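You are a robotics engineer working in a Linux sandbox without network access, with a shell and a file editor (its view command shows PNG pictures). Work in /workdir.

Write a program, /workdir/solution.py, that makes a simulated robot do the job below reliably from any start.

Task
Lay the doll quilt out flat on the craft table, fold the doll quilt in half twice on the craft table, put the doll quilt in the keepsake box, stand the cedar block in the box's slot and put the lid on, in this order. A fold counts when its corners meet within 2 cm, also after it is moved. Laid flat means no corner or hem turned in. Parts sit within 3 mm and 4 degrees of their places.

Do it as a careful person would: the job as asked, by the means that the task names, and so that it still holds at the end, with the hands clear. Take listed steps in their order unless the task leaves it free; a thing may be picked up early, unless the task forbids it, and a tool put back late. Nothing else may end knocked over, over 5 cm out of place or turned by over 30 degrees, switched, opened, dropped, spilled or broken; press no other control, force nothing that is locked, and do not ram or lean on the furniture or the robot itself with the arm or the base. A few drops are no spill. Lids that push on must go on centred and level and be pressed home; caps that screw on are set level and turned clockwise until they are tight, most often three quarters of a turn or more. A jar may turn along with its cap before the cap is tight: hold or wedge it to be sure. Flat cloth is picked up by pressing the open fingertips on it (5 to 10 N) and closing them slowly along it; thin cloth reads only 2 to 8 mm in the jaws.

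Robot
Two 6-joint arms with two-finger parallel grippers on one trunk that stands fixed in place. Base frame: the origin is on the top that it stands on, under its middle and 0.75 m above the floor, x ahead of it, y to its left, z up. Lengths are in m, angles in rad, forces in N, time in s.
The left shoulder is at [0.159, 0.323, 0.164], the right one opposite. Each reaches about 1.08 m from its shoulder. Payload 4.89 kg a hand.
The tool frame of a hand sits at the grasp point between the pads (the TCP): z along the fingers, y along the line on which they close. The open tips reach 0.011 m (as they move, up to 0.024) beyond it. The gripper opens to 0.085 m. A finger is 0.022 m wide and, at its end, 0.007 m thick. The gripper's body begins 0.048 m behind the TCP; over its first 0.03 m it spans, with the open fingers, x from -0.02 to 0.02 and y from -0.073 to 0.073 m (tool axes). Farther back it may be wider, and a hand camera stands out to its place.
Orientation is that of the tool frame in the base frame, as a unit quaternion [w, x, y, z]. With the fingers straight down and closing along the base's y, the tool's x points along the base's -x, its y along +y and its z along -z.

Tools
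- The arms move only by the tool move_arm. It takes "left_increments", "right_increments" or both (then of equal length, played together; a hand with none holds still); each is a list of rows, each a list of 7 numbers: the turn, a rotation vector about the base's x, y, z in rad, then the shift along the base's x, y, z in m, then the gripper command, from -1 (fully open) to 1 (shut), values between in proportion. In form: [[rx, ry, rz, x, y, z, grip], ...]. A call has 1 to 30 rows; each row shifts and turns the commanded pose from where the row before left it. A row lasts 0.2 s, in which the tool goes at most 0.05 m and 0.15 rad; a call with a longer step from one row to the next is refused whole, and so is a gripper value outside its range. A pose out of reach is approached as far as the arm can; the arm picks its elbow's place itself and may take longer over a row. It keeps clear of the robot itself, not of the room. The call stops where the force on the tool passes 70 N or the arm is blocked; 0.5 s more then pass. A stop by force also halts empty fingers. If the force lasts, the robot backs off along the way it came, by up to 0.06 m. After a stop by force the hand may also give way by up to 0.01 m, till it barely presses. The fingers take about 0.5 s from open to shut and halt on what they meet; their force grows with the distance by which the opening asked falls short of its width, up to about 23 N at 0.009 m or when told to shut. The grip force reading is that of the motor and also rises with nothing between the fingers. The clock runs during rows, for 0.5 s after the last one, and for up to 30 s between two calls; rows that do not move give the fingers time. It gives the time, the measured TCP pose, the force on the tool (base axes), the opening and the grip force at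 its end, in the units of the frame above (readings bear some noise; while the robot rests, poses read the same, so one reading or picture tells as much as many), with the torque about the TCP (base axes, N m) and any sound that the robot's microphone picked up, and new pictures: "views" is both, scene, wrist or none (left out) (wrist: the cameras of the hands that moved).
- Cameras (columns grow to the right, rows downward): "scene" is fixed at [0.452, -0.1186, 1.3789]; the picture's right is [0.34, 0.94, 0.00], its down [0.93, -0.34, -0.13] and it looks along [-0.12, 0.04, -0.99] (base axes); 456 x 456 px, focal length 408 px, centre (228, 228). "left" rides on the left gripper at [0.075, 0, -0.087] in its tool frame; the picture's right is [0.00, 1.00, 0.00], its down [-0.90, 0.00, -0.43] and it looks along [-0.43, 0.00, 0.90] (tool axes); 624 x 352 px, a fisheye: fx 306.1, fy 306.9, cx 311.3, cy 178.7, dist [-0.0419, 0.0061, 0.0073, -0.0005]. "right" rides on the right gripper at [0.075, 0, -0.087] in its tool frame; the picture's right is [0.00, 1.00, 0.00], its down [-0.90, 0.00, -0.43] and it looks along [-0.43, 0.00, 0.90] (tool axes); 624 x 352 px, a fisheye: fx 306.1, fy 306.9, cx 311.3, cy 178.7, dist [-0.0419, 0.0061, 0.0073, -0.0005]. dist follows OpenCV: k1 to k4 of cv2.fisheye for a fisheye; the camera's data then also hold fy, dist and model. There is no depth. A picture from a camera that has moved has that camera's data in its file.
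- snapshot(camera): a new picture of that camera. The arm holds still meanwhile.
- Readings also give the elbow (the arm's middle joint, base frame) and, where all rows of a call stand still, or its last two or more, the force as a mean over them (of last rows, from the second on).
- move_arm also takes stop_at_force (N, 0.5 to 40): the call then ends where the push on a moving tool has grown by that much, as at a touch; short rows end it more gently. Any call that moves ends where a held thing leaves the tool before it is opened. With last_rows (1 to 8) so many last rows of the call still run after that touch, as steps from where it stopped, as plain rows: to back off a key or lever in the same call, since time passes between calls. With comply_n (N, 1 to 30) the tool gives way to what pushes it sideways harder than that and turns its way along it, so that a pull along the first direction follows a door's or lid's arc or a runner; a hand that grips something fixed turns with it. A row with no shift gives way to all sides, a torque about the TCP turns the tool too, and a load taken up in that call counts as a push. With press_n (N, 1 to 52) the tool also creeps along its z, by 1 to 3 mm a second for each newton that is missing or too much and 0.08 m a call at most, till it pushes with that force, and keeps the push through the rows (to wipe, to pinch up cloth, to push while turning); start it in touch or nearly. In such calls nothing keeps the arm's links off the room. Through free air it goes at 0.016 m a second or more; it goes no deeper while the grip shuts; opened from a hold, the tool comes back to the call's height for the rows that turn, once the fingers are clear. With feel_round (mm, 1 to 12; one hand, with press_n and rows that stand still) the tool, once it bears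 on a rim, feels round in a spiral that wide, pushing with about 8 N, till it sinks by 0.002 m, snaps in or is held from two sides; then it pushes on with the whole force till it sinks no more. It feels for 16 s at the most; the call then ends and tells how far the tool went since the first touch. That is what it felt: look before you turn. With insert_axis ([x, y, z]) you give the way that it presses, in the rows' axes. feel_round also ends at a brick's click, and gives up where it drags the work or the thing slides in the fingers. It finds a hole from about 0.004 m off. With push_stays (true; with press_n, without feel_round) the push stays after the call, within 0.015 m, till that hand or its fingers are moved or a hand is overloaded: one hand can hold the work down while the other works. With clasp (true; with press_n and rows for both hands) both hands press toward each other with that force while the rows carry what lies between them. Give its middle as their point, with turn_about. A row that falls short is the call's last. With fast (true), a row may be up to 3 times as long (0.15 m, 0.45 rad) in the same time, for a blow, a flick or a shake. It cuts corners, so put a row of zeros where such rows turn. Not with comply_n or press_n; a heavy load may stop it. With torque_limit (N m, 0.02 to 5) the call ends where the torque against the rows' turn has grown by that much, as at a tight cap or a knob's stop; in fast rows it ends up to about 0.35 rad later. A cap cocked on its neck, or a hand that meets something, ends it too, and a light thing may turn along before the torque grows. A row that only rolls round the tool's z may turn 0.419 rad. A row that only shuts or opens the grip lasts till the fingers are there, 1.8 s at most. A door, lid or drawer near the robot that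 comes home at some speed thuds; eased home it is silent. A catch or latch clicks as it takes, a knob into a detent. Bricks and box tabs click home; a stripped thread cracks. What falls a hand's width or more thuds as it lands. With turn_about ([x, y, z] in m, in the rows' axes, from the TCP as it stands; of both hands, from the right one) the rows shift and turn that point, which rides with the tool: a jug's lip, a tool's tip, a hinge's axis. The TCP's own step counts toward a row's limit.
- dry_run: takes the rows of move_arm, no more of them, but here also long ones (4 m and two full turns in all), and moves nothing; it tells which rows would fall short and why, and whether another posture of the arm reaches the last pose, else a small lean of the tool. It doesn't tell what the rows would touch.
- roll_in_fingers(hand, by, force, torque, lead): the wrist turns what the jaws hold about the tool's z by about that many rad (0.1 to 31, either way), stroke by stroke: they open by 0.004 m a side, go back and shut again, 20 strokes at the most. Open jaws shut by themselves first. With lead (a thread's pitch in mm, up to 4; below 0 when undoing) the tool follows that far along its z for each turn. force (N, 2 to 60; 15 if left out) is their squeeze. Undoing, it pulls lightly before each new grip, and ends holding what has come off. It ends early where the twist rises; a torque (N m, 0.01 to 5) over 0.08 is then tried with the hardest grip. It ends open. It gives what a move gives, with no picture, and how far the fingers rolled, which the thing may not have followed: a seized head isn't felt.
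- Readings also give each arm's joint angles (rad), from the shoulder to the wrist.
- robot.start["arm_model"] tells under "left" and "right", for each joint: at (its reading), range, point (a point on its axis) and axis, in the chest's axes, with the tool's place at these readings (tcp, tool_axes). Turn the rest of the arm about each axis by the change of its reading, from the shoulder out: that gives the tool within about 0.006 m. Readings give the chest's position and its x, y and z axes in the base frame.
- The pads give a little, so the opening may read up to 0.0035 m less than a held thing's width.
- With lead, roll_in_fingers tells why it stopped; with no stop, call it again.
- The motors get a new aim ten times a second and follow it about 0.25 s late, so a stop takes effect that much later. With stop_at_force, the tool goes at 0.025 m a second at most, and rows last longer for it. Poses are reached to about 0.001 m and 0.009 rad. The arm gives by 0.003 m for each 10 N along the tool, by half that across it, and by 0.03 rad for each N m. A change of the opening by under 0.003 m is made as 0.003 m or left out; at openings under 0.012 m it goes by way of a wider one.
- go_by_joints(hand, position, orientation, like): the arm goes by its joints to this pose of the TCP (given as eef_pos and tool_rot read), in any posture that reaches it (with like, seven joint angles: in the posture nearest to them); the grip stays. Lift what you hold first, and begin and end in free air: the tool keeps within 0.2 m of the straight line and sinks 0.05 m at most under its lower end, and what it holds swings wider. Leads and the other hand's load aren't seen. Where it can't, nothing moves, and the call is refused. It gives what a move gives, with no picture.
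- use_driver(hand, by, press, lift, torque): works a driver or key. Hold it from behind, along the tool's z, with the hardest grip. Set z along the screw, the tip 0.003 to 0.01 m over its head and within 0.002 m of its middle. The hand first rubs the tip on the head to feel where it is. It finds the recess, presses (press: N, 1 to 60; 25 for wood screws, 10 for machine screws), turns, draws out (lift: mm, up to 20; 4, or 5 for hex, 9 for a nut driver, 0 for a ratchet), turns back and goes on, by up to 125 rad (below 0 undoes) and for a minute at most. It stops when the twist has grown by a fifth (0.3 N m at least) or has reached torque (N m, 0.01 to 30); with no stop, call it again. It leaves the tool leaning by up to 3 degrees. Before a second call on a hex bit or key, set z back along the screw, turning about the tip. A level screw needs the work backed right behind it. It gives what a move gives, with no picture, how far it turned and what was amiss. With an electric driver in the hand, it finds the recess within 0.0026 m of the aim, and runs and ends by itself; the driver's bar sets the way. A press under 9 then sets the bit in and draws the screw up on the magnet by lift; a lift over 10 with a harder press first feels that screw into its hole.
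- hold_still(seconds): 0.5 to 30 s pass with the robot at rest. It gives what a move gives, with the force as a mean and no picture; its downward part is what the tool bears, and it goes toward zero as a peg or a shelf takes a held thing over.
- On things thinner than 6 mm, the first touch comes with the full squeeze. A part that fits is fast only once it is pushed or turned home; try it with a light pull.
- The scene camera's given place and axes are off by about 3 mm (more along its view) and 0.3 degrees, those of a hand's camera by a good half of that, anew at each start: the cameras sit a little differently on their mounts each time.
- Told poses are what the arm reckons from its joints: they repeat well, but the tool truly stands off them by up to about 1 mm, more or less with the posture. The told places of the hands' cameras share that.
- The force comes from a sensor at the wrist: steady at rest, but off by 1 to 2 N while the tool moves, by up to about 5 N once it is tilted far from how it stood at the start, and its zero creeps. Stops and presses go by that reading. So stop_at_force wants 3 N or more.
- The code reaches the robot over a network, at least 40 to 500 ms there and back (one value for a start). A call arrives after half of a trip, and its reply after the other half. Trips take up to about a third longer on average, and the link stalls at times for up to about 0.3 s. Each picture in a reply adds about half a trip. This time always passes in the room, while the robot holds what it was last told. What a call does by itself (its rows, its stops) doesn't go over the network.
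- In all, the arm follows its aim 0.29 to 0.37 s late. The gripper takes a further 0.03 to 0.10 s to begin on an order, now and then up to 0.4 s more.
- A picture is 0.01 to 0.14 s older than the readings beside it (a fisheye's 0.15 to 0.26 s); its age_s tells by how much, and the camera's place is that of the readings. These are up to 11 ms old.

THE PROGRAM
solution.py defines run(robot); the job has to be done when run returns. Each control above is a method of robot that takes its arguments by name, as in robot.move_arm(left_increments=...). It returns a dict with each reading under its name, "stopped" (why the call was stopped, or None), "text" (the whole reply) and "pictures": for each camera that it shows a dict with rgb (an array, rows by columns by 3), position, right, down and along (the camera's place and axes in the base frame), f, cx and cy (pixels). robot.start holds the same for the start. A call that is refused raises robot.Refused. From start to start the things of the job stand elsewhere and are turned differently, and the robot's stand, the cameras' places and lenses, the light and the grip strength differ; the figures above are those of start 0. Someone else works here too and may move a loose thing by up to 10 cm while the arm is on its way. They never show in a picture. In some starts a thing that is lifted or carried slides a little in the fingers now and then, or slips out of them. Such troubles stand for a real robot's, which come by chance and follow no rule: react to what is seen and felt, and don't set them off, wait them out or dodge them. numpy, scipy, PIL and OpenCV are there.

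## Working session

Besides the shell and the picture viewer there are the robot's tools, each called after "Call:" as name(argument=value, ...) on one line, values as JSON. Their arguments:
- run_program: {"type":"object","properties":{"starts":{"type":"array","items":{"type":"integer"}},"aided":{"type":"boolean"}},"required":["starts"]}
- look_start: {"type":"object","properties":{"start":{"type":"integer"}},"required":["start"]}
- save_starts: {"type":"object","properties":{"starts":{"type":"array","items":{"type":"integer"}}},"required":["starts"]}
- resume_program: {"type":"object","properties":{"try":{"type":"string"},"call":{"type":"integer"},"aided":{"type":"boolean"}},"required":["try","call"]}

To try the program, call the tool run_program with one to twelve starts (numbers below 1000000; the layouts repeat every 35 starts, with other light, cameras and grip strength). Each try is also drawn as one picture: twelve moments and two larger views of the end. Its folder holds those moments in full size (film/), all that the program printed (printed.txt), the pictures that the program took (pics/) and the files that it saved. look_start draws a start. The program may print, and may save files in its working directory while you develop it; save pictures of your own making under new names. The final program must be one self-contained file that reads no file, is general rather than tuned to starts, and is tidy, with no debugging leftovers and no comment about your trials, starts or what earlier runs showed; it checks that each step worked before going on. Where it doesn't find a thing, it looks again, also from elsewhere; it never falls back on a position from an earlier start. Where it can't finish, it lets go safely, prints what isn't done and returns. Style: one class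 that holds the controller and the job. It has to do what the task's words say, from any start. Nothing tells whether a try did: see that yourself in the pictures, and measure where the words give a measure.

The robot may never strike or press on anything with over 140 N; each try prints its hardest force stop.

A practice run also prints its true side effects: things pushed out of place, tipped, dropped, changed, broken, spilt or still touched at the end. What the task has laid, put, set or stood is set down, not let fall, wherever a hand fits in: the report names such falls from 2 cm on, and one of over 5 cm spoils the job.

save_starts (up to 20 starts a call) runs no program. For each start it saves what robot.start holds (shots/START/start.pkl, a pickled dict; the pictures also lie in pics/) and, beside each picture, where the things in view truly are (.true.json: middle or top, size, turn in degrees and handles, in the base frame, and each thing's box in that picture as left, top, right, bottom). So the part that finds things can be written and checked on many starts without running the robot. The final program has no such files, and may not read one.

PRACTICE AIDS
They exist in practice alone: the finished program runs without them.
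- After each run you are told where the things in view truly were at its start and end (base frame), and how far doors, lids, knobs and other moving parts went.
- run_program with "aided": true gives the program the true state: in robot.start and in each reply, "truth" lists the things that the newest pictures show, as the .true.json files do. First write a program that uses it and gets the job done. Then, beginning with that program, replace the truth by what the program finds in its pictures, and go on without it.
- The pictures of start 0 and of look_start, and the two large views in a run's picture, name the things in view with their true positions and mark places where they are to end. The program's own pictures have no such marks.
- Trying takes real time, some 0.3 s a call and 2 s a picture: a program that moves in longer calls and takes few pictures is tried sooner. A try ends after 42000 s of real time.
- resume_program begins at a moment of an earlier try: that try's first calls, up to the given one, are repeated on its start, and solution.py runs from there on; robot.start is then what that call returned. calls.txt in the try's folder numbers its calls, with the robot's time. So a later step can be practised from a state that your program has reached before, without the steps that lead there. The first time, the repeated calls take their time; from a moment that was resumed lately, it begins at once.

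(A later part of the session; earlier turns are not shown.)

```bash
cd /workdir && cat dev/core.py dev/exp.py dev/fold1.py dev/fold2.py dev/transfer.py dev/lay_box.py; cat runs/062_start31/solution.py; cat dev/show.py dev/grid.py dev/data.py
```

```text
import numpy as np, pickle, os, time, cv2
from scipy.spatial.transform import Rotation
np.set_printoptions(precision=3,suppress=True,linewidth=200)
HANDS=('left','right')
DOWN=np.diag([-1.,1,-1])
CAM=np.array([0.075,0,-0.087])
def attitude(yaw,pitch=0.,roll=0.):
    return Rotation.from_euler('ZYX',[yaw,pitch,roll],degrees=True).as_matrix()@DOWN
def grip(w): return 1.0 if w<=0 else float(np.clip(1-2*w/0.085,-1,1))
def wrap(a,period=360.): return (a+period/2)%period-period/2
def unit(a): return np.array([np.cos(np.radians(a)),np.sin(np.radians(a))])
def bearing(v): return float(np.degrees(np.arctan2(v[1],v[0])))
def project(pic,P):
    d=np.asarray(P,float)-pic['position']
    x,y,z=d@pic['right'],d@pic['down'],d@pic['along']
    if pic.get('model')=='fisheye':
        r=np.hypot(x,y)+1e-12; t=np.arctan2(r,z); k=pic['dist']; t2=t*t
        s=t*(1+t2*(k[0]+t2*(k[1]+t2*(k[2]+t2*k[3]))))/r
    else: s=1/np.maximum(z,1e-6)
    return np.stack([pic['cx']+pic['f']*x*s-0.5,pic['cy']+pic.get('fy',pic['f'])*y*s-0.5],-1)
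def rays(pic,uv):
    uv=np.asarray(uv,float)+0.5
    x=(uv[...,0]-pic['cx'])/pic['f'];y=(uv[...,1]-pic['cy'])/pic.get('fy',pic['f'])
    z=np.ones_like(x)
    if pic.get('model')=='fisheye':
        r=np.hypot(x,y)+1e-12;t=r.copy();k=pic['dist']
        for _ in range(6):
            t2=t*t;t=r/(1+t2*(k[0]+t2*(k[1]+t2*(k[2]+t2*k[3]))))
        x,y,z=x*np.sin(t)/r,y*np.sin(t)/r,np.cos(t)
    d=x[...,None]*pic['right']+y[...,None]*pic['down']+z[...,None]*pic['along']
    return d/np.linalg.norm(d,axis=-1,keepdims=True)
def onplane(pic,uv,z):
    d=rays(pic,uv);return pic['position']+d*((z-pic['position'][2])/d[...,2])[...,None]
def ortho(pic,c,half,res,z=0.,img=None):
    hx,hy=(half,half) if np.isscalar(half) else half
    xs=c[0]+np.arange(-hx,hx,res);ys=c[1]+np.arange(-hy,hy,res)
    X,Y=np.meshgrid(xs,ys,indexing='ij')
    uv=project(pic,np.stack([X,Y,np.full_like(X,z)],-1)).astype(np.float32)
    return cv2.remap(pic['rgb'] if img is None else img,uv[...,0],uv[...,1],cv2.INTER_CUBIC)
class C:
    def __init__(s,r):
        s.robot=r;s.state=r.start;s.n=0;s.t0=time.time();s.truth=r.start.get('truth')
        if 'left_opening' not in s.state: s.state=r.hold_still(seconds=0.5)
        s.jaw={h:(0. if s.state[h+'_opening']<0.012 else s.state[h+'_opening']) for h in HANDS}
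    def heading(s,h,p):
        side=1 if h=='left' else -1
        d=np.array(p[:2])-[0.06,0.42*side]
        return bearing(d)+side*np.degrees(np.arcsin(min(1,0.133/np.linalg.norm(d))))
    def yaw_for(s,h,p,yaw,period=360.):
        hd=s.heading(h,p);return hd+wrap(yaw-hd,period)
    def pose(s,h):
        q=s.state[h+'_tool_rot'];R=Rotation.from_quat(q[1:]+q[:1]).as_matrix()
        y,p,r=Rotation.from_matrix(R@DOWN).as_euler('ZYX',degrees=True)
        j=np.degrees(s.state[h+'_joint angles']);ref=(j[6]-j[0])*(1 if h=='left' else -1)
        return np.array([*s.state[h+'_eef_pos'],ref+wrap(y-ref),p,r])
    def send(s,rows,**kw):
        n=len(next(iter(rows.values())))
        for i in range(0,n,30):
            s.state=s.robot.move_arm(**{h+'_increments':[[float(x) for x in r] for r in v[i:i+30]] for h,v in rows.items()},**kw)
            if s.state.get('truth'): s.truth=s.state['truth']
            for l in s.state['text'].split('\n'):
                if 'reach' in l or 'sound' in l or 'heard' in l: print('   !',l)
            if s.state['stopped']:
                if 'as was asked' not in s.state['stopped']: print('   stopped',s.state['stopped'][:110])
                return False
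        return True
    def move(s,speed=0.22,wait=0,jaw=None,opts={},**paths):
        paths={h:np.atleast_2d(np.array(v,float)) for h,v in paths.items()}
        paths={h:np.vstack([s.pose(h),np.pad(v,((0,0),(0,6-v.shape[1])))]) for h,v in paths.items()}
        for h in paths:
            if jaw is not None: s.jaw[h]=jaw
        cost=np.max([np.maximum(np.linalg.norm(np.diff(v[:,:3],axis=0),axis=1)/(0.2*speed),np.linalg.norm(np.diff(v[:,3:],axis=0),axis=1)/7.5) for v in paths.values()],axis=0)
        rows={}
        for h,v in paths.items():
            P=[v[0]]
            for a,b,c in zip(v[:-1],v[1:],cost):
                n=max(1,int(np.ceil(c)));P+=[a+(b-a)*k/n for k in range(1,n+1)]
            P+=[P[-1]]*wait
            rows[h]=[[*Rotation.from_matrix(attitude(*b[3:])@attitude(*a[3:]).T).as_rotvec(),*(b-a)[:3],grip(s.jaw[h])] for a,b in zip(P[:-1],P[1:])]
        return s.send(rows,**opts)
    def shift(s,hands,d,**kw):
        return s.move(**{h:s.pose(h)+np.pad(d,(0,6-len(d))) for h in hands},**kw)
    def campose(s,c,yaw,tilt=0.):
        pitch=25.5-tilt
        return np.array([*(np.array(c)-attitude(yaw,pitch)@CAM),yaw,pitch,0])
    def q(s):
        r=[x for x in s.truth if x['name']=='doll quilt']
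        return r[0] if r else None
    def T(s,name):
        r=[x for x in s.truth if x['name']==name]
        return r[-1] if r else None
    def st(s,tag=''):
        o=s.state
        print(f"{tag} t={o['clock']} r={time.time()-s.t0:.0f}",*[f"{h[0]}: {np.round(s.pose(h)[:3],3)}{np.round(s.pose(h)[3:]).astype(int)} f{np.array(o[h+'_wrist_force'])} w{o[h+'_opening']}" for h in HANDS])
    def snap(s,c,name='',quiet=False):
        o=s.robot.snapshot(camera=c)
        if o.get('truth'): s.truth=o['truth']
        s.n+=1
        o['pose']={h:s.pose(h) for h in HANDS};o['jaw']={h:s.state[h+'_opening'] for h in HANDS}
        pickle.dump(o,open(f'p{s.n:02d}_{name}.pkl','wb'))
        q=s.q() if s.truth else None
        if q and not quiet: print(s.n,name,c,q['own_corners'],q['lies_open'],q['top_z'],{k:v for k,v in q.items() if k not in('name','centre','corners','own_corners','lies_open','top_z')})
        return o['pictures'][c]
    def touch(s,h,depth=0.03,force=4):
        return not s.shift([h],[0,0,-depth],opts=dict(stop_at_force=force))
    def pinch(s,hands,press=7,n=6):
        rows={h:[[0]*6+[g] for g in np.linspace(grip(s.jaw[h]),1,n+1)[1:]]+[[0]*6+[1]]*2 for h in hands}
        for h in hands: s.jaw[h]=0
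        return s.send(rows,press_n=press)
from core import *
def pair(c,phi,w,z,yaws,roll=0):
    n=unit(phi+90); n=n if n[1]>0 else -n
    return dict(left=[*(c+n*w),z,*yaws[0]],right=[*(c-n*w),z,*yaws[1]])
def cat(*ps): return {h:[p[h] for p in ps] for h in HANDS}
def grab(b,h,p,yaw,w=0.045,n=6,roll=0,snap=True,z=0.045):
    for k in range(3):
        b.move(**{h:[*p,z,yaw,0,roll]},jaw=w,speed=0.15)
        b.touch(h,0.04)
        z0=b.pose(h)[2];f=b.state[h+'_wrist_force']
        b.pinch([h],n=n)
        print(h,'touch',round(z0,4),f,'->',round(b.pose(h)[2],4),b.state[h+'_wrist_force'],b.state[h+'_opening'],b.state['clock'])
        if snap: b.snap(h,'pinch',True)
        if b.state[h+'_opening']>0.0008:
            b.shift([h],[0,0,0.003]);return True
        b.shift([h],[0,0,0.02])
def corners(b): return np.array(b.q()['own_corners'])[:,:2]
def nrm(v): return v/np.linalg.norm(v)
def variant():
    f='/workdir/dev/counter';n=int(open(f).read());open(f,'w').write(str(n+1));return n
def grab2(b,h,p,yaw,w=0.045,n=6,press=7,pitch=0):
    b.move(**{h:[*p,0.045,yaw,pitch,0]},jaw=w,speed=0.15)
    b.touch(h,0.04);z0=b.pose(h)[2]
    b.pinch([h],n=n,press=press)
    print(h,'touch',round(z0,4),'->',round(b.pose(h)[2],4),b.state[h+'_wrist_force'],b.state[h+'_opening'],b.state['clock'])
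def P(c,a,w,z,t=0):
    return dict(left=[*(np.array(c)+unit(a)*w),z,a-180,-t,0],right=[*(np.array(c)-unit(a)*w),z,a,-t,0])
def lay(b,end,a,sgn,w,t=0,z0=0.):
    u=unit(a+90*sgn);e=np.array(end)
    return b.move(**cat(*[P(e-u*d,a,w,z+z0,t) for d,z in [(.25,.25),(.23,.215),(.15,.16),(.03,.04),(0,.031)]]),speed=0.12)
def load(b,h,zero):
    R=attitude(*b.pose(h)[3:])
    f=np.array(b.state[h+'_wrist_force'])-zero[0];t=np.array(b.state[h+'_torque'])-zero[1]
    return f[2],(R.T@t)[0]
def edge(b,h,p,yaw,out,w=0.04,tilt=3,press=7,n=5):
    # p on the edge, out = outward unit vector
    s=np.sign(unit(yaw+90)@out)
    c=p-out*(w/2-0.004)
    b.move(**{h:[*c,0.04,yaw,0,-s*tilt]},jaw=w,speed=0.15,wait=2)
    zero=np.array(b.state[h+'_wrist_force']),np.array(b.state[h+'_torque'])
    b.touch(h,0.04);z0=b.pose(h)[2]
    b.send({h:[[0]*6+[grip(w)]]*3},press_n=press)
    f,t=load(b,h,zero)
    print(h,'touch',round(z0,4),'load',round(f,1),'lever toward out (mm)',round(-s*t/f*1000,1))
    b.snap(h,'touch',True)
    b.pinch([h],n=n,press=press)
    print('  ->',round(b.pose(h)[2],4),b.state[h+'_wrist_force'],b.state[h+'_opening'],b.state['clock'])
    b.snap(h,'pinch')
    p=b.pose(h);p[2]+=0.004;p[5]=0
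    b.move(**{h:p},wait=2);print('  ->',b.state[h+'_opening'])
def edge2(b,h,p,yaw,out,w=0.042,tilt=4,press=7,n=5,gap=0.005,follow=1.0):
    s=np.sign(unit(yaw+90)@out)
    c=p-out*(w/2-gap)
    b.move(**{h:[*c,0.04,yaw,0,-s*tilt]},jaw=w,speed=0.15,wait=2)
    zero=np.array(b.state[h+'_wrist_force']),np.array(b.state[h+'_torque'])
    b.touch(h,0.04);z0=b.pose(h)[2]
    f,t=load(b,h,zero)
    print(h,'touch',round(z0,4),'load',round(f,1),'lever',round(-s*t/f*1000,1),end=' ')
    b.snap(h,'touch',True)
    d=-out*w/2/n*follow
    rows=[[0]*6+[grip(w)]]*2+[[0,0,0,*d,0,g] for g in np.linspace(grip(w),1,n+1)[1:]]+[[0]*6+[1]]*2
    b.jaw[h]=0;b.send({h:rows},press_n=press)
    print('->',round(b.pose(h)[2],4),b.state[h+'_wrist_force'],b.state[h+'_opening'],b.state['clock'],end=' ')
    p=b.pose(h);p[2]+=0.004;p[5]=0
    b.move(**{h:p},wait=2);print('->',b.state[h+'_opening'])
    b.snap(h,'pinch')
def ext(w): return 0.024-0.057+np.sqrt(0.057**2-(w/2-0.006)**2)
def raw(b,h,rows): return b.send({h:rows})
def grab3(b,h,p,yaw,w=0.06,press=10,step=0.004,level=3,last=0.014):
    b.move(**{h:[*p,ext(w)+0.016,yaw]},jaw=w,speed=0.15,wait=2)
    zero=np.array(b.state[h+'_wrist_force']),np.array(b.state[h+'_torque'])
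    b.touch(h,0.04);z0=b.pose(h)[2];g=grip(w)
    f,t=load(b,h,zero)
    raw(b,h,[[0,0,0,0,0,-0.0003*(press-f),g]]+[[0]*6+[g]]*2)
    log=[]
    for k in range(level+1):
        f,t=load(b,h,zero);log.append((round(float(f),1),round(float(t/f*1000))))
        if k==level or abs(t/f)<0.005: break
        ax=attitude(*b.pose(h)[3:])[:,0]
        raw(b,h,[[*(ax*t/f*0.5),0,0,-0.0003*(press-f),g]]+[[0]*6+[g]]*2)
    ws=list(np.arange(w,last-1e-6,-step))+[0.]
    e=[ext(x) for x in ws]+[ext(0)]
    rows=[[0,0,0,0,0,e[i+1]-e[i]+1e-5,grip(x)] for i,x in enumerate(ws)]+[[0]*6+[1]]*1
    b.jaw[h]=0;raw(b,h,rows)
    o=b.state[h+'_opening'];f,t=load(b,h,zero)
    raw(b,h,[[0,0,0,0,0,0.0003*f+0.002,1]]+[[0]*6+[1]]*1)
    print(h[0],round(z0,4),log,'->',round(f,1),o,b.state[h+'_opening'],end=' ')
def settle(b,h,zero,g,press,level=3):
    f,t=load(b,h,zero)
    raw(b,h,[[0,0,0,0,0,-0.0003*(press-f),g]]+[[0]*6+[g]]*2)
    for k in range(level+1):
        f,t=load(b,h,zero)
        if k==level or abs(t)<0.006*f: break
        ax=attitude(*b.pose(h)[3:])[:,0]
        raw(b,h,[[*(ax*np.clip(t/f,-.03,.03)*0.35),0,0,-0.0003*(press-f),g]]+[[0]*6+[g]]*2)
    return f
def gather(b,h,w,w1,step=0.004):
    ws=list(np.linspace(w,w1,int(round((w-w1)/step))+1))
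    e=[ext(x) for x in ws];e+=[e[-1]]
    raw(b,h,[[0,0,0,0,0,e[i+1]-e[i]+1e-5,grip(x)] for i,x in enumerate(ws)])
def grab4(b,h,p,yaw,stages=((0.06,0.014),),press=10,end=4,snap=False):
    for k,(w,w1) in enumerate(stages):
        if k: b.shift([h],[0,0,0.005])
        b.move(**{h:[*p,ext(w)+(0.016 if k==0 else 0.008),yaw]},jaw=w,speed=0.15,wait=2)
        zero=np.array(b.state[h+'_wrist_force']),np.array(b.state[h+'_torque'])
        b.touch(h,0.04)
        settle(b,h,zero,grip(w),press)
        gather(b,h,w,w1);b.jaw[h]=w1
        print('gathered',b.state[h+'_opening'],end=' ')
        if snap: b.snap(h,'gath',True)
    f,t=load(b,h,zero);g=grip(w1)
    raw(b,h,[[0,0,0,0,0,0.0003*(f-end),g],[0]*6+[g],[0,0,0,0,0,1e-4,1],[0]*6+[1]]);b.jaw[h]=0
    print('shut',round(load(b,h,zero)[0],1),b.state[h+'_opening'],end=' ')
    raw(b,h,[[0,0,0,0,0,0.003,1]]+[[0]*6+[1]]*1)
    print('up',b.state[h+'_opening'],end=' ')
def grabboth(b,pts,yaws,w=0.085,press=8,end=4,w1=0.013,step=0.005,tilt={},snap=False):
    b.move(**{h:[*pts[h],ext(w)+0.022,yaws[h]] for h in pts},jaw=w,speed=0.15,wait=2)
    zero={h:(np.array(b.state[h+'_wrist_force']),np.array(b.state[h+'_torque'])) for h in pts}
    for h in pts: b.touch(h,0.04)
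    for k in range(3):
        L={h:load(b,h,zero[h]) for h in pts};rows={}
        if k and all(abs(t)<0.006*f and abs(f-press)<2.5 for f,t in L.values()): break
        for h,(f,t) in L.items():
            ax=attitude(*b.pose(h)[3:])[:,0]
            rows[h]=[[*(ax*np.clip(t/max(f,3),-.03,.03)*0.35*(k>0)),0,0,-0.0003*(press-f),grip(w)]]+[[0]*6+[grip(w)]]*2
        b.send(rows)
    print('z',[round(b.pose(h)[2]-ext(w),4) for h in pts],[(round(float(f),1),round(float(t/f*1000))) for f,t in (load(b,h,zero[h]) for h in pts)],end=' ')
    ws=list(np.linspace(w,w1,int(round((w-w1)/step))+1));e=[ext(x) for x in ws];e+=[e[-1]]
    b.send({h:[[0,0,0,0,0,e[i+1]-e[i]+1e-5,grip(x)] for i,x in enumerate(ws)] for h in pts})
    op=lambda:[b.state[h+'_opening'] for h in pts]
    L={h:load(b,h,zero[h]) for h in pts};g=grip(w1)
    print('gath',op(),[round(float(f),1) for f,t in L.values()],end=' ')
    b.send({h:[[0,0,0,0,0,0.0003*(L[h][0]-end),g],[0]*6+[g],[0,0,0,0,0,1e-4,1],[0]*6+[1]] for h in pts})
    for h in pts: b.jaw[h]=0
    print('shut',op(),end=' ')
    b.send({h:[[0,0,0,0,0,0.003,1],[0]*6+[1]] for h in pts});print('up',op())
    if snap:
        for h in pts: b.snap(h,'pinch',True)
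def spread(b,tag,cam='scene'):
    b.snap(cam,tag,True);c=np.array(b.q()['own_corners'])
    print(tag,np.round(c.mean(0),3),np.round((c-c.mean(0))*1000).astype(int).tolist(),'max',round(max(np.linalg.norm(x-y) for x in c for y in c)*1000),'top',b.q()['top_z'],b.q()['lies_open'],[b.state[h+'_opening'] for h in HANDS])
def edge3(b,h,p,out,W=0.04,gap=0.003,D=0.002,press=7,follow=1.,w1=0.013,end=4,step=0.004,yaw=None):
    # p on the edge; D = height of inner tip over outer tip
    if yaw is None: yaw=b.yaw_for(h,p,bearing(out)-90,180)
    s=np.sign(unit(yaw+90)@out)
    def at(w,z):
        t=np.arcsin(D/(max(w,w1)+0.007));R=attitude(yaw,0,-s*np.degrees(t))
        inner=np.array([*(p-out*(W-gap)+out*(W-w)/2*(1-follow)),z+D])
        return np.array([*(inner+s*R[:,1]*w/2-R[:,2]*ext(w)),yaw,0,-s*np.degrees(t)])
    b.move(**{h:at(W,0.014)},jaw=W,speed=0.15,wait=2)
    zero=np.array(b.state[h+'_wrist_force']),np.array(b.state[h+'_torque'])
    b.touch(h,0.03);g=grip(W)
    f,t=load(b,h,zero);raw(b,h,[[0,0,0,0,0,-0.0003*(press-f),g]]+[[0]*6+[g]]*2)
    f,t=load(b,h,zero);z=b.pose(h)[2]-at(W,0)[2]
    log=f'z {z*1000:.1f} f {f:.1f} lev {-s*t/f*1000:.0f}'
    ws=list(np.linspace(W,w1,int(round((W-w1)/step))+1));Q=[at(w,0) for w in ws];Q+=[Q[-1]]
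    raw(b,h,[[*Rotation.from_matrix(attitude(*q1[3:])@attitude(*q0[3:]).T).as_rotvec(),*((q1-q0)[:3]+[0,0,1e-5]),grip(w)] for q0,q1,w in zip(Q[:-1],Q[1:],ws)])
    f,t=load(b,h,zero);g=grip(w1);log+=f' | f {f:.1f} lev {-s*t/f*1000:.0f} {b.state[h+"_opening"]}'
    raw(b,h,[[0,0,0,*(-out*w1/2*follow),0.0003*(f-end),g],[0,0,0,0,0,1e-4,1],[0]*6+[1],[0]*6+[1]]);b.jaw[h]=0
< truncated lines 269-272 >
...p=0.003,D=0.003,press=10,w1=0.013,end=7,step=0.004,bias=0.005,hold=0.):
    S={h:np.sign(unit(yaws[h]+90)@out) for h in pts};Ds={h:D for h in pts};Z={h:0.012 for h in pts}
    def at(h,w):
        t=np.degrees(np.arcsin(Ds[h]/(max(w,w1)+0.007)));R=attitude(yaws[h],0,-S[h]*t)
        inner=np.array([*(pts[h]-out*(W-gap)),Z[h]+Ds[h]/2])
        return np.array([*(inner+S[h]*R[:,1]*w/2-R[:,2]*ext(w)),yaws[h],0,-S[h]*t])
    def row(q0,q1,w): return [*Rotation.from_matrix(attitude(*q1[3:])@attitude(*q0[3:]).T).as_rotvec(),*((q1-q0)[:3]+[0,0,1e-5]),grip(w)]
    b.move(**{h:at(h,W) for h in pts},jaw=W,speed=0.15,wait=2)
    zero={h:(np.array(b.state[h+'_wrist_force']),np.array(b.state[h+'_torque'])) for h in pts}
    for h in pts:
        z=b.pose(h)[2];b.touch(h,0.03);Z[h]+=b.pose(h)[2]-z
    log={h:[] for h in pts}
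    def felt(h):
        f,t=load(b,h,zero[h]);lev=-S[h]*t/max(f,3);log[h].append(f'{f:.0f}/{lev*1000:.0f}');return f,lev
    for k in range(5):
        L={h:felt(h) for h in pts};rows={}
        if k==4 or k and all(abs(l-bias)<0.008 and abs(f-press)<2.5 for f,l in L.values()): break
        for h,(f,l) in L.items():
            q0=at(h,W);Z[h]-=0.0003*(press-f)
            if k: Ds[h]-=np.clip(l-bias,-.03,.03)*0.02
            rows[h]=[row(q0,at(h,W),W)]+[[0]*6+[grip(W)]]*2
        b.send(rows)
    for h in pts: log[h].append(f'D {Ds[h]*1000:.1f}')
    ws=list(np.linspace(W,w1,int(round((W-w1)/step))+1))
    b.send({h:[row(at(h,w),at(h,wn),w) for w,wn in zip(ws,ws[1:]+ws[-1:])] for h in pts})
    L={h:felt(h) for h in pts}
    g=grip(hold)
    b.send({h:[[0,0,0,*(-out*(w1-max(hold,.003))/2),0.0003*(L[h][0]-end),grip(w1)],[0]*6+[grip(w1)],[0,0,0,0,0,1e-4,g],[0]*6+[g],[0]*6+[g]] for h in pts})
    for h in pts: b.jaw[h]=hold;log[h]+=[b.state[h+'_opening'],b.state[h+'_gripper_force']]
    b.move(**{h:[*(b.pose(h)[:3]+[0,0,0.004]),yaws[h],0,0] for h in pts},wait=1)
    for h in pts: print('  ',h[0],*log[h][-5:],b.state[h+'_opening'])
def tips(m,u,a,w,s,z,t=0):
    d=P(m+u*s,a,w,z);sg=1 if attitude(a-180,0,30)[:2,2]@u<0 else -1
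    d['left'][5]=sg*t;d['right'][5]=-sg*t
    for h in d:
        R=attitude(*d[h][3:]);d[h][:3]=np.array([*d[h][:2],z])-R[:,2]*0.024
    return d
def hump(b,h,p,yaw,W=0.064,w1=0.04,press=6):
    b.move(**{h:[*p,ext(W)+0.016,yaw]},jaw=W,speed=0.15,wait=2)
    zero=np.array(b.state[h+'_wrist_force']),np.array(b.state[h+'_torque'])
    b.touch(h,0.04);settle(b,h,zero,grip(W),press);z=b.pose(h)[2]-ext(W)
    gather(b,h,W,w1);b.jaw[h]=w1
    b.shift([h],[0,0,0.006],wait=1);b.shift([h],[0,0,0.05])
    return z
def tipat(p,z,yaw,out,roll,w):
    # pose with the pad edge of the outer finger at (p,z)
    s=np.sign(unit(yaw+90)@out);R=attitude(yaw,0,-s*roll)
    return np.array([*(np.array([*p,z])-s*R[:,1]*w/2-R[:,2]*ext(w)),yaw,0,-s*roll])
def rowof(q0,q1,w): return [*Rotation.from_matrix(attitude(*q1[3:])@attitude(*q0[3:]).T).as_rotvec(),*((q1-q0)[:3]+[0,0,1e-5]),grip(w)]
def scoop(b,h,p,yaw,out,slide,depth=0.02,roll=45,W=0.042,z=0.0065):
    b.move(**{h:[tipat(p+out*0.02,0.05,yaw,out,roll,W),tipat(p+out*0.015,z,yaw,out,roll,W)]},jaw=W,speed=0.12,wait=1);b.snap(h,'before',True)
    p=p-out*depth
    b.move(**{h:[tipat(p,z,yaw,out,roll,W),tipat(p+slide,z,yaw,out,roll,W)]},speed=0.04,wait=1);b.snap(h,'in',True);f=b.state[h+'_wrist_force']
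    ws=list(np.linspace(W,0.012,5))+[0.003]
    Q=[tipat(p+slide,z+0.001,yaw,out,roll,w) for w in ws]
    raw(b,h,[rowof(q0,q1,w) for q0,q1,w in zip(Q[:-1],Q[1:],ws)]+[[0]*6+[1]]*3);b.jaw[h]=0
    b.snap(h,'shut',True);print(h,f,b.state[h+'_opening'],b.state[h+'_wrist_force'])
def leaned(tip,spin,lean,w=0.,side=None):
    # lean: horizontal vector (deg) toward which the body leans; tip = point between the finger ends
    lean=np.array(lean,float);R=Rotation.from_rotvec([-lean[1],lean[0],0],degrees=True).as_matrix()@attitude(spin)
    y,p,r=Rotation.from_matrix(R@DOWN).as_euler('ZYX',degrees=True)
    return np.array([*(np.array(tip)-R[:,2]*ext(w)),spin+wrap(y-spin),p,r])
import sys;sys.path.insert(0,'/workdir/dev')
from exp import *
def P(c,a,w,z,t=0):
    # a = bearing from right hand to left hand
    return dict(left=[*(np.array(c)+unit(a)*w),z,a-180,-t,0],right=[*(np.array(c)-unit(a)*w),z,a,-t,0])
def lay(b,end,a,sgn,w,t=0,z0=0.):
    u=unit(a+90*sgn);e=np.array(end)
    return b.move(**cat(*[P(e-u*d,a,w,z+z0,t) for d,z in [(.25,.25),(.23,.215),(.15,.16),(.03,.04),(0,.031)]]),speed=0.12)
def run(robot):
    b=C(robot)
    w=np.linalg.norm((b.pose('left')-b.pose('right'))[:2])/2
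    b.move(**cat(*[P([0.55-0.13*k/6,0.09+0.05*k/6],90+15*k,w,0.27) for k in range(7)]));b.st()
    lay(b,[0.42,-0.01],180,1,w)
    b.shift(HANDS,[0,0,0],jaw=0.02,wait=2)
    b.shift(HANDS,[0,-0.03,0.015],speed=0.08)
    b.shift(HANDS,[0,0,0.1])
    b.move(right=[0.4,-0.35,0.3,90],jaw=0.085)
    b.move(left=b.campose([0.47,0.06,0.42],0),jaw=0.085)
    b.snap('left','fold1');b.st()
    c=corners(b);m=c.mean(0);u=nrm(c[1]+c[2]-c[0]-c[3]);v=np.array([u[1],-u[0]]);a=bearing(v)
    pl=m-v*0.02;pr=m-v*0.162
    b.move(left=[*pl,0.1,a-180],right=[*pr,0.1,a],jaw=0.045)
    grab2(b,'left',pl,a-180,0.045,6,14);b.snap('left','pinch')
    b.shift(['left'],[0,0,0.004])
    grab2(b,'right',pr,a,0.045,6,14);b.snap('right','pinch')
    b.shift(HANDS,[0,0,0.03]);b.st()
    b.move(left=b.pose('left')+[*(v*0.02),0,0,0,0],opts=dict(stop_at_force=3));b.st()
    b.shift(HANDS,[0,0,0.19],speed=0.12);b.st();b.snap('left','hang');b.snap('right','hang')
    w=np.linalg.norm((b.pose('left')-b.pose('right'))[:2])/2
    lay(b,[0.35,0.06],90,1,w,z0=0.002);b.st()
    b.snap('left','down')
    b.shift(HANDS,[0,0,0],jaw=0.025,wait=2);b.snap('left','open')
    b.shift(HANDS,[0,0,0.06],speed=0.08)
    b.snap('left','up');b.snap('right','up')
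import sys;sys.path.insert(0,'/workdir/dev')
from exp import *
def ends(b):
    c=corners(b);o=np.argsort(c[:,0]);return c[o[:2]].mean(0),c[o[2:]].mean(0)
def run(robot):
    b=C(robot);b.snap('left','s',True)
    n,f=ends(b);u=nrm(f-n);v=np.array([-u[1],u[0]]);a=bearing(v)
    K=f-v*0.184-u*0.022;y=a-90
    b.move(left=[0.55,0.25,0.15,a-180],right=[*K,0.1,y],jaw=0.04)
    edge4(b,dict(right=K),dict(right=y),-v,0.034,D=0.003,gap=0.004)
    k=K+v*0.031
    b.move(right=[leaned([*(k+v*0.02),0.04],y,-v*15),leaned([*(k+v*0.02),0.085],y,-v*35)],speed=0.1);spread(b,'lifted','right')
    n,f=ends(b);p=k+v*0.055;p+=u*((f-p)@u);e=f-v*0.02-u*0.027;W=0.07;yl=a-180;R=48
    b.move(left=[tipat(p+u*0.03,0.03,yl,u,R,W),tipat(p+u*0.015,0.0065,yl,u,R,W)],jaw=W)
    b.move(left=[tipat(p-u*0.03,0.0065,yl,u,R,W)],speed=0.05);b.snap('right','in',True)
    b.move(left=tipat((p-u*0.03)*0.7+e*0.3,0.016,yl,u,R,W),speed=0.05);b.snap('right','mid',True)
    b.move(left=tipat(e,0.016,yl,u,R,W),speed=0.05);spread(b,'traced','left')
    ws=list(np.linspace(W,0.012,6))+[0.003];Q=[tipat(e,0.016,yl,u,R,w) for w in ws]
    raw(b,'left',[rowof(q0,q1,w) for q0,q1,w in zip(Q[:-1],Q[1:],ws)]+[[0]*6+[1]]*3);b.jaw['left']=0
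    spread(b,'shut','left')
    n,f=ends(b);u=nrm(f-n);v=np.array([-u[1],u[0]]);tab=0.026
    e1=n-v*0.02+u*(tab-0.003);k1=n-v*(0.184-0.028)+u*0.022;k0=e-v*0.136+u*0.003
    b.move(right=leaned([*k0,0.02],y,-v*35),speed=0.1)
    T=[0.12,0.25,0.375,0.5,0.625,0.75,0.88,1]
    H=lambda t:0.016+0.1*min(t,1-t)*2
    path=lambda T:dict(left=[leaned([*(e+(e1-e)*t),H(t)],yl,u*(R-(R+25)*t)) for t in T],right=[leaned([*(k0+(k1-k0)*t),H(t)+0.002],y+180*t,-v*(35+15*np.sin(np.pi*t))) for t in T])
    b.move(**path(T[:4]),speed=0.1);spread(b,'top','right')
    b.move(**path(T[4:]),speed=0.1);spread(b,'down','left');b.snap('right','down',True)
    b.shift(HANDS,[0,0,0.003],jaw=0.018,wait=2)
    b.move(left=b.pose('left')+[*(-u*0.03),0.015,0,0,0],right=b.pose('right')+[*(-v*0.03),0.015,0,0,0],speed=0.06)
    b.shift(HANDS,[0,0,0.1])
    b.move(right=[0.4,-0.35,0.3,90],jaw=0.085)
    b.move(left=b.campose([0.33,0.06,0.25],0),jaw=0.085)
    spread(b,'fold2','left')
import sys;sys.path.insert(0,'/workdir/dev')
from exp import *
def run(robot):
    V=variant()
    b=C(robot);b.snap('left','s',True)
    c=corners(b);n=c.mean(0);ctr=np.array(b.q()['centre'][:2])
    d=nrm(ctr-n);u=unit(bearing(d)+45);v=np.array([-u[1],u[0]]);a=bearing(v)
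    b.snap('scene','s',True);box=b.T('keepsake box')
    m=ctr+u*0.09
    K=m-v*0.092-u*0.024;y=a-90
    b.move(left=[0.55,0.25,0.15,a-180],right=[*K,0.1,y],jaw=0.04)
    edge4(b,dict(right=K),dict(right=y),-v,0.036,D=0.004,gap=0.004)
    k=K+v*0.033
    b.move(right=[leaned([*(k+v*0.02),0.04],y,-v*15),leaned([*(k+v*0.02),0.085],y,-v*35)],speed=0.1);spread(b,'lifted','right')
    p=k+v*0.055;p+=u*((m-p)@u);e=m+v*0.07-u*0.027;W=0.07;yl=a-180;R=48
    b.move(left=[tipat(p+u*0.03,0.03,yl,u,R,W),tipat(p+u*0.015,0.0065,yl,u,R,W)],jaw=W);b.snap('left','pre',True)
    b.move(left=[tipat(p-u*0.03,0.0065,yl,u,R,W)],speed=0.05);b.snap('left','in',True)
    b.move(left=tipat((p-u*0.03)*0.7+e*0.3,0.016,yl,u,R,W),speed=0.05)
    b.move(left=tipat(e,0.016,yl,u,R,W),speed=0.05);spread(b,'traced','left')
    ws=list(np.linspace(W,0.012,6))+[0.003];Q=[tipat(e,0.016,yl,u,R,w) for w in ws]
    raw(b,'left',[rowof(q0,q1,w) for q0,q1,w in zip(Q[:-1],Q[1:],ws)]+[[0]*6+[1]]*3);b.jaw['left']=0
    spread(b,'shut','left')
    def H(c,A,z,t):
        u=unit(A-90);v=unit(A)
        return dict(left=leaned([*(c+v*0.065),z],A-180,u*R0*(1-t)),right=leaned([*(c-v*0.065),z+0.003],A-90+90*t,-v*(L0+(50-L0)*t)))
    R0,L0=48,35
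    c0=e-v*0.065
    b.move(right=H(c0,a,0.02,0)['right'],speed=0.1)
    b.move(**cat(H(c0-u*0.01,a,0.06,0.4),H(c0-u*0.04,a,0.13,0.8),H(c0-u*0.06,a,0.19,1),H(c0-u*0.06,a,0.26,1)),speed=0.1);spread(b,'hang','right');b.snap('left','hang',True)
    R0,L0=0,10
    bc=np.array(box['centre'][:2]);yb=box['yaw']
    g=bc-unit(yb+90)*0.019
    A=90+wrap(yb-90,90);w=unit(A-90)
    path=[(-0.17,0.26,1),(-0.17,0.215,1),(-0.10,0.195,1),(-0.04,0.145,0.8),(0.03,0.06,0.3),(0.07,0.02,0)]
    b.move(**H(g+w*path[0][0],A,0.26,1),speed=0.1,wait=4)
    for s,z,t in path[1:]:
        b.move(**H(g+w*s,A,z,t),speed=0.08);spread(b,'lay')
    b.shift(HANDS,[0,0,0.003],jaw=0.018,wait=2)
    b.move(left=b.pose('left')+[*(w*0.025),0.02,0,0,0],right=b.pose('right')+[*(-unit(A)*0.025),0.02,0,0,0],speed=0.05)
    b.shift(HANDS,[0,0,0.12])
    b.move(left=[0.4,0.35,0.3,-90],jaw=0.085)
    b.move(right=b.campose([*g,0.27],A-90),jaw=0.085)
    spread(b,'box','right')
import sys;sys.path.insert(0,'/workdir/dev')
from exp import *
def run(robot):
    V=variant()
    b=C(robot)
    def H(c,A,z,t):
        u=unit(A-90);v=unit(A)
        return dict(left=leaned([*(c+v*0.065),z],A-180,u*R0*(1-t)),right=leaned([*(c-v*0.065),z+0.003],A-90+90*t,-v*(L0+(50-L0)*t)))
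    R0,L0=0,10
    bc=np.array([0.454,-0.303]);yb=-174
    g=bc-unit(yb+90)*0.019
    A=90+wrap(yb-90,90);w=unit(A-90)
    if V==0: path=[(-0.17,0.17,1),(-0.10,0.15,1),(-0.04,0.105,0.7),(0.0,0.07,0.4),(0.05,0.024,0)]
    if V==1: path=[(-0.17,0.17,1),(-0.10,0.13,1),(-0.06,0.08,0.6),(-0.03,0.03,0.2),(0.05,0.024,0)]
    b.move(**H(g+w*path[0][0],A,0.26,1),speed=0.1,wait=4)
    for s,z,t in path:
        b.move(**H(g+w*s,A,z,t),speed=0.08);spread(b,'lay','left')
    b.shift(HANDS,[0,0,0.003],jaw=0.018,wait=2)
    b.move(left=b.pose('left')+[*(w*0.035),0.025,0,0,0],right=b.pose('right')+[*(-unit(A)*0.025),0.02,0,0,0],speed=0.05)
    b.shift(HANDS,[0,0,0.12])
    b.move(left=[0.4,0.35,0.3,-90],jaw=0.085)
    b.move(right=b.campose([*g,0.27],A-90),jaw=0.085)
    spread(b,'box','right')
import sys;sys.path.insert(0,'/workdir/dev')
from exp import *
def run(robot):
    V=variant()
    b=C(robot)
    b.move(right=[0.4,-0.35,0.3,90],jaw=0.085)
    b.move(left=b.campose([0.47,0.08,0.42],0),jaw=0.085);b.snap('left','s')
    c=corners(b);m=c.mean(0)
    i=min(range(4),key=lambda i:(c[i]+c[i-1])[0]);L,R=sorted([i,(i-1)%4],key=lambda k:-c[k][1])
    v=nrm(c[L]-c[R]);a=bearing(v);out=unit(a+90)
    if V==0:
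        edge4(b,dict(left=c[L]-v*0.022,right=c[R]+v*0.022),dict(left=a-180,right=a),out,0.034,D=0.003,gap=0.004)
    else:
        b.move(left=[*c[L],0.1,a-180],right=[*c[R],0.1,a],jaw=0.04)
        grab(b,'left',c[L]-v*0.02-out*0.028,a-180,0.04);grab(b,'right',c[R]+v*0.02-out*0.028,a,0.04)
    b.shift(HANDS,[0,0,0.04])
    l,r=b.pose('left'),b.pose('right');w=np.linalg.norm((l-r)[:2])/2;m=(l+r)[:2]/2
    b.move(**P(m+[0.05,0],90,w,0.15),speed=0.12)
    b.move(left=b.pose('left')+[0,0.1,0,0,0,0],opts=dict(stop_at_force=3));b.st()
    w=np.linalg.norm((b.pose('left')-b.pose('right'))[:2])/2;print(w)
    b.move(**cat(P([0.55,0.085],90,w,0.36),P([0.74,0.085],90,w,0.42)),speed=0.15);b.snap('left','hang')
    b.move(**cat(*[P([x,0.085],90,w,z) for x,z in[(0.74,0.35),(0.6,0.28),(0.42,0.13),(0.31,0.04),(0.28,0.031)]]),speed=0.12);b.snap('left','down')
    b.shift(HANDS,[0,0,0],jaw=0.02,wait=2)
    b.shift(HANDS,[-0.03,0,0.015],speed=0.08)
    b.shift(HANDS,[0,0,0.1])
    b.move(right=[0.4,-0.35,0.3,90],jaw=0.085)
    b.move(left=b.campose([0.47,0.08,0.42],0),jaw=0.085);b.snap('left','e')
import sys,glob,pickle,os
sys.path.insert(0,'/workdir/dev')
from mont import *
run=sorted(glob.glob(f'/workdir/runs/{sys.argv[1]}*'))[-1] if sys.argv[1]!='last' else sorted(glob.glob('/workdir/runs/*'))[-1]
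cols=int(sys.argv[2]) if len(sys.argv)>2 else 3
sc=float(sys.argv[3]) if len(sys.argv)>3 else 1
fs=sorted(glob.glob(run+'/p*.pkl'))
if len(sys.argv)>4: fs=[f for f in fs if int(os.path.basename(f)[1:].split('_')[0]) in [int(x) for x in sys.argv[4].split(',')]]
ims=[];lab=[]
for f in fs:
    o=pickle.load(open(f,'rb'))
    for c,p in o['pictures'].items():
        im=p['rgb'][:,:,::-1].copy()
        if c=='scene': im=im[52:404]
        ims.append(im);lab.append(os.path.basename(f)[:-4]+' '+c)
cv2.imwrite('/workdir/viz/a.png',mont(ims,cols,sc,lab))
import sys,glob,pickle,os,re
sys.path.insert(0,'/workdir/dev')
from mont import *
# grid.py RUN pattern cols scale
runs=sorted(glob.glob(f'/workdir/runs/{sys.argv[1]}*'),key=lambda d:(d.split('/')[-1][:3],int(re.search(r'start(\d+)',d).group(1))))
ims=[];lab=[]
for run in runs:
  for f in sorted(glob.glob(run+'/p*.pkl')):
    if not re.search(sys.argv[2],os.path.basename(f)): continue
    o=pickle.load(open(f,'rb'))
    for c,p in o['pictures'].items():
        im=p['rgb'][:,:,::-1].copy()
        if c=='scene': im=im[52:404]
        elif len(sys.argv)>5: im=im[:,int(sys.argv[5]):-int(sys.argv[5])]
        ims.append(im);lab.append(run.split('start')[1]+' '+os.path.basename(f)[:-4])
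cv2.imwrite('/workdir/viz/a.png',mont(ims,int(sys.argv[3]),float(sys.argv[4]),lab))
import sys,glob,pickle,os
sys.path.insert(0,'/workdir/dev')
from core import *
from mont import *
def sv(i,n):
    d=glob.glob(f'/workdir/runs/00[89]_start{i}')+glob.glob(f'/workdir/runs/010_start{i}')
    o=pickle.load(open(glob.glob(d[0]+f'/p{n:02d}*.pkl')[0],'rb'))
    return next(iter(o['pictures'].values())),o
def svT(i):
    T={}
    for n in range(1,10):
        for x in sv(i,n)[1]['truth']:
            T[x['name']+('' if 'centre' in x else ' top')]=x
    return T
```

Call:
run_program(starts=[10,19,28,29,33,7], aided=true)

```text
start 10: the program ran to its end; ended at 234 s after 88 calls; force stops 0; side effects: none; picture: runs/065_start10/film.png
truly, at the start (base frame, m): doll quilt middle [0.353, 0.1, 0.023], its own corners [[0.377, 0.071, 0.001], [0.442, 0.181, 0.033], [0.361, 0.223, 0.001], [0.324, 0.015, 0.003]], 26% lying open; craft table top [0.29, 0.1, 0.0], turned 90.0 degrees; keepsake box top [0.469, -0.134, 0.006], turned 168.0 degrees; keepsake box middle [0.465, -0.153, 0.032], turned 168.0 degrees; cedar block middle [0.619, 0.358, 0.028], turned -51.0 degrees; keepsake box lid middle [0.372, 0.475, 0.022], turned -163.0 degrees; cedar block board middle [0.625, 0.421, 0.004], turned 95.0 degrees
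truly, at the end (base frame, m): doll quilt middle [0.353, 0.1, 0.023], its own corners [[0.377, 0.071, 0.001], [0.442, 0.181, 0.033], [0.361, 0.223, 0.001], [0.324, 0.015, 0.003]], 26% lying open; craft table top [0.29, 0.1, 0.0], turned 90.0 degrees; keepsake box top [0.465, -0.146, 0.006], turned 172.0 degrees; keepsake box middle [0.462, -0.165, 0.032], turned 172.0 degrees; cedar block middle [0.619, 0.358, 0.028], turned -51.0 degrees; keepsake box lid middle [0.371, 0.475, 0.022], turned -163.0 degrees; cedar block board middle [0.625, 0.421, 0.004], turned 95.0 degrees
box [-1.4  0.5 -0.1] -7.663870017383821e-05
aside [  0.518  -0.309 179.295] 6
home [-0.003 -0.011  4.287] 9
lid [0.  0.  0.2] -0.000926178000117979
lid top 0.012799999999999999
l [0.372 0.475 0.04  0.115 0.115 0.   ] f[-0.3, -0.9, 0.8] t[-0.07, 0.08, 0.03] w0.0289
l [ 0.372  0.475  0.239  0.     0.115 -0.115] f[-0.3, -0.5, -2.5] t[0.09, -0.05, -0.03] w0.0289
block [-0.095  0.387  0.938] [ 0.202 -0.134  0.97 ] -0.5671289356997136 15 (np.float64(0.772281732632834), np.float64(-1.8704014580086687))

start 19: the program crashed; ended at 100 s after 50 calls; force stops 0; side effects: none; picture: runs/065_start19/film.png
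truly, at the start (base frame, m): doll quilt middle [0.447, 0.012, 0.02], its own corners [[0.46, -0.017, 0.001], [0.529, 0.107, 0.016], [0.442, 0.121, 0.001], [0.358, -0.118, 0.002]], 27% lying open; craft table top [0.34, 0.05, 0.0], turned 90.0 degrees; keepsake box top [0.512, -0.262, 0.006], turned 19.0 degrees; keepsake box middle [0.506, -0.244, 0.032], turned 19.0 degrees; cedar block middle [0.734, 0.35, 0.009], turned -127.0 degrees; keepsake box lid middle [0.435, 0.432, 0.022], turned -98.0 degrees; cedar block board middle [0.671, 0.325, 0.004], turned 105.0 degrees
truly, at the end (base frame, m): doll quilt middle [0.447, 0.012, 0.02], its own corners [[0.46, -0.017, 0.001], [0.529, 0.107, 0.016], [0.442, 0.121, 0.001], [0.358, -0.118, 0.002]], 27% lying open; craft table top [0.34, 0.05, 0.0], turned 90.0 degrees; keepsake box top [0.512, -0.264, 0.006], turned 17.0 degrees; keepsake box middle [0.506, -0.246, 0.032], turned 17.0 degrees; cedar block middle [0.734, 0.35, 0.009], turned -127.0 degrees; keepsake box lid middle [0.38, 0.467, 0.022], turned -97.0 degrees; cedar block board middle [0.671, 0.325, 0.004], turned 105.0 degrees
box [ 0.2 -0.9 -0.3] 1.7632106107774934e-05
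aside [ 0.516 -0.314  0.829] 5
home [-0.004 -0.    -1.24 ] 7
lid [-0.6 -0.2  0.1] -0.00032682767800126073
lid top 0.0126
Traceback (most recent call last):
  File "solution.py", line 10, in run
    J.take_knob('left',LID_Z,0);print(st(J,'left'))
    ~~~~~~~~~~~^^^^^^^^^^^^^^^^
  File "/workdir/dev/job.py", line 409, in take_knob
    raise RuntimeError("the lid's knob is not in the fingers")
RuntimeError: the lid's knob is not in the fingers

start 28: the program crashed; ended at 246 s after 111 calls; force stops 0; side effects: none; picture: runs/065_start28/film.png
truly, at the start (base frame, m): doll quilt middle [0.355, 0.069, 0.024], its own corners [[0.38, 0.041, 0.001], [0.452, 0.135, 0.012], [0.328, 0.18, 0.001], [0.336, -0.036, 0.002]], 21% lying open; craft table top [0.29, 0.1, 0.0], turned 90.0 degrees; keepsake box top [0.483, -0.188, 0.006], turned 92.0 degrees; keepsake box middle [0.464, -0.189, 0.032], turned 92.0 degrees; cedar block middle [0.547, 0.337, 0.009], turned -62.0 degrees; keepsake box lid middle [0.352, 0.474, 0.022], turned 102.0 degrees
truly, at the end (base frame, m): doll quilt middle [0.355, 0.069, 0.024], its own corners [[0.38, 0.041, 0.001], [0.452, 0.135, 0.012], [0.328, 0.18, 0.001], [0.336, -0.036, 0.002]], 21% lying open; craft table top [0.29, 0.1, 0.0], turned 90.0 degrees; keepsake box top [0.483, -0.188, 0.006], turned 93.0 degrees; keepsake box middle [0.464, -0.189, 0.032], turned 93.0 degrees; cedar block middle [0.547, 0.337, 0.009], turned -62.0 degrees; keepsake box lid middle [0.352, 0.473, 0.022], turned 104.0 degrees; cedar block board middle [0.614, 0.392, 0.004], turned 84.0 degrees
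box [-0.2 -0.3 -0.4] 0.00017786549218541605
aside [  0.516  -0.304 175.55 ] 7
home [-0.003 -0.     1.23 ] 11
lid [-0.4 -0.5  0.4] 0.0007864117441613914
lid top 0.012900000000000002
l [ 0.351  0.473  0.04  -0.229 -0.001 -0.344] f[-0.9, -0.3, -0.4] t[0.04, -0.05, -0.08] w0.0287
l [ 0.352  0.473  0.239  0.     0.    -0.344] f[-0.7, 0.4, -4.4] t[-0.06, -0.1, -0.02] w0.0287
Traceback (most recent call last):
  File "solution.py", line 14, in run
    s=J.spot_block('left',[(0.6,0.38)]);c,A=J.measure_block('left',s);t=R.truth['cedar block']
                                            ~~~~~~~~~~~~~~~^^^^^^^^^^
  File "/workdir/dev/job.py", line 375, in measure_block
    raise RuntimeError("the cedar block could not be measured")
RuntimeError: the cedar block could not be measured

start 29: the program ran to its end; ended at 164 s after 76 calls; force stops 0; side effects: none; picture: runs/065_start29/film.png
truly, at the start (base frame, m): doll quilt middle [0.446, 0.144, 0.023], its own corners [[0.459, 0.111, 0.001], [0.554, 0.213, 0.015], [0.463, 0.222, 0.001], [0.365, 0.061, 0.004]], 26% lying open; craft table top [0.29, 0.1, 0.0], turned 90.0 degrees; keepsake box top [0.432, -0.247, 0.006], turned 1.0 degrees; keepsake box middle [0.432, -0.228, 0.032], turned 1.0 degrees; cedar block middle [0.652, 0.371, 0.03], turned 115.0 degrees; keepsake box lid middle [0.367, 0.468, 0.022], turned 35.0 degrees
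truly, at the end (base frame, m): doll quilt middle [0.446, 0.144, 0.023], its own corners [[0.459, 0.111, 0.001], [0.554, 0.213, 0.015], [0.463, 0.222, 0.001], [0.365, 0.061, 0.004]], 26% lying open; craft table top [0.29, 0.1, 0.0], turned 90.0 degrees; keepsake box top [0.432, -0.253, 0.006], turned 2.0 degrees; keepsake box middle [0.432, -0.234, 0.032], turned 2.0 degrees; cedar block middle [0.652, 0.371, 0.03], turned 115.0 degrees; keepsake box lid middle [0.367, 0.468, 0.022], turned 35.0 degrees; cedar block board middle [0.628, 0.415, 0.004], turned 86.0 degrees
box [-0.2 -0.4  0.7] -0.0006673381468954784
aside [ 0.518 -0.315  0.25 ] 5
home [-0.002 -0.005  0.237] 7
lid [ 0.5 -0.4 -0.3] -1.362322368318658e-05
lid top 0.0131
l [ 0.367  0.467  0.04  -0.458  0.229 -0.001] f[-0.6, -0.2, 2.7] t[-0.25, -0.02, -0.2] w0.0296
l [ 0.367  0.467  0.239 -0.344  0.229 -0.001] f[0.3, 0.0, -3.2] t[-0.01, 0.05, -0.01] w0.0296
block [0.952 0.378 6.032] [-0.012  0.021  1.   ] -0.6738184633539248 0 (np.float64(1.0937259610376913), np.float64(-2.4556733108920996))

start 33: the program ran to its end; ended at 184 s after 75 calls; force stops 0; side effects: none; picture: runs/065_start33/film.png
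truly, at the start (base frame, m): doll quilt middle [0.399, 0.094, 0.021], its own corners [[0.416, 0.063, 0.001], [0.49, 0.186, 0.006], [0.415, 0.185, 0.018], [0.318, -0.018, 0.002]], 30% lying open; craft table top [0.34, 0.05, 0.0], turned 90.0 degrees; keepsake box top [0.569, -0.223, 0.006], turned 82.0 degrees; keepsake box middle [0.55, -0.22, 0.032], turned 82.0 degrees; cedar block middle [0.718, 0.287, 0.009], turned 26.0 degrees; keepsake box lid middle [0.41, 0.416, 0.022], turned -39.0 degrees; cedar block board middle [0.676, 0.361, 0.004], turned 79.0 degrees
truly, at the end (base frame, m): doll quilt middle [0.399, 0.094, 0.021], its own corners [[0.416, 0.063, 0.001], [0.49, 0.186, 0.006], [0.415, 0.185, 0.018], [0.318, -0.018, 0.002]], 30% lying open; craft table top [0.34, 0.05, 0.0], turned 90.0 degrees; keepsake box top [0.573, -0.223, 0.006], turned 82.0 degrees; keepsake box middle [0.554, -0.22, 0.032], turned 82.0 degrees; cedar block middle [0.718, 0.287, 0.009], turned 26.0 degrees; keepsake box lid middle [0.411, 0.417, 0.022], turned -40.0 degrees; cedar block board middle [0.676, 0.361, 0.004], turned 79.0 degrees
box [-0.1  0.1  0.5] -0.0018007518766803357
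aside [ 0.518 -0.32   2.911] 6
home [ 0.002  0.    -0.384] 8
lid [ 0.6  0.2 -0.5] -0.0024175450373494717
lid top 0.012900000000000002
l [ 0.41   0.416  0.04   0.344 -0.001  0.229] f[-0.7, -0.8, 0.3] t[0.24, -0.07, 0.1] w0.029
l [0.41  0.416 0.239 0.229 0.114 0.229] f[-0.2, -0.8, -3.1] t[0.11, -0.02, 0.0] w0.029
block [ 0.21  -0.02   1.508] [ 0.081 -0.865  0.494] -1.0565300865968794 90 (np.float64(0.7277588232900172), np.float64(-2.2381852637132345))

start 7: the program crashed; ended at 186 s after 83 calls; force stops 0; side effects: none; picture: runs/065_start7/film.png
truly, at the start (base frame, m): doll quilt middle [0.455, 0.159, 0.021], its own corners [[0.479, 0.128, 0.001], [0.546, 0.246, 0.024], [0.453, 0.302, 0.001], [0.377, 0.055, 0.001]], 29% lying open; craft table top [0.29, 0.1, 0.0], turned 90.0 degrees; keepsake box top [0.454, -0.221, 0.006], turned -71.0 degrees; keepsake box middle [0.472, -0.215, 0.032], turned -71.0 degrees; cedar block middle [0.639, 0.422, 0.03], turned 22.0 degrees; keepsake box lid middle [0.378, 0.467, 0.022], turned 100.0 degrees
truly, at the end (base frame, m): doll quilt middle [0.455, 0.159, 0.021], its own corners [[0.479, 0.128, 0.001], [0.546, 0.246, 0.024], [0.453, 0.302, 0.001], [0.377, 0.055, 0.001]], 29% lying open; craft table top [0.29, 0.1, 0.0], turned 90.0 degrees; keepsake box top [0.451, -0.224, 0.006], turned -69.0 degrees; keepsake box middle [0.469, -0.217, 0.032], turned -69.0 degrees; cedar block middle [0.639, 0.422, 0.03], turned 22.0 degrees; keepsake box lid middle [0.378, 0.467, 0.022], turned 100.0 degrees; cedar block board middle [0.623, 0.373, 0.004], turned 97.0 degrees
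box [ 0.5 -0.3 -0. ] -0.0010092922640379328
aside [  0.52   -0.308 356.317] 5
home [-0.004 -0.001  2.298] 9
lid [ 0.8  0.1 -0.3] -0.0021487810415127804
lid top 0.012799999999999999
l [ 0.379  0.467  0.04  -0.115 -0.115 -0.114] f[-0.5, 0.2, -0.2] t[-0.22, -0.1, -0.05] w0.0291
l [ 0.378  0.467  0.239  0.    -0.115 -0.115] f[-0.6, -1.1, -2.6] t[0.16, -0.09, 0.0] w0.0291
Traceback (most recent call last):
  File "solution.py", line 14, in run
    s=J.spot_block('left',[(0.6,0.38)]);c,A=J.measure_block('left',s);t=R.truth['cedar block']
  File "/workdir/dev/job.py", line 364, in spot_block
    raise RuntimeError("the cedar block was not found")
RuntimeError: the cedar block was not found
```

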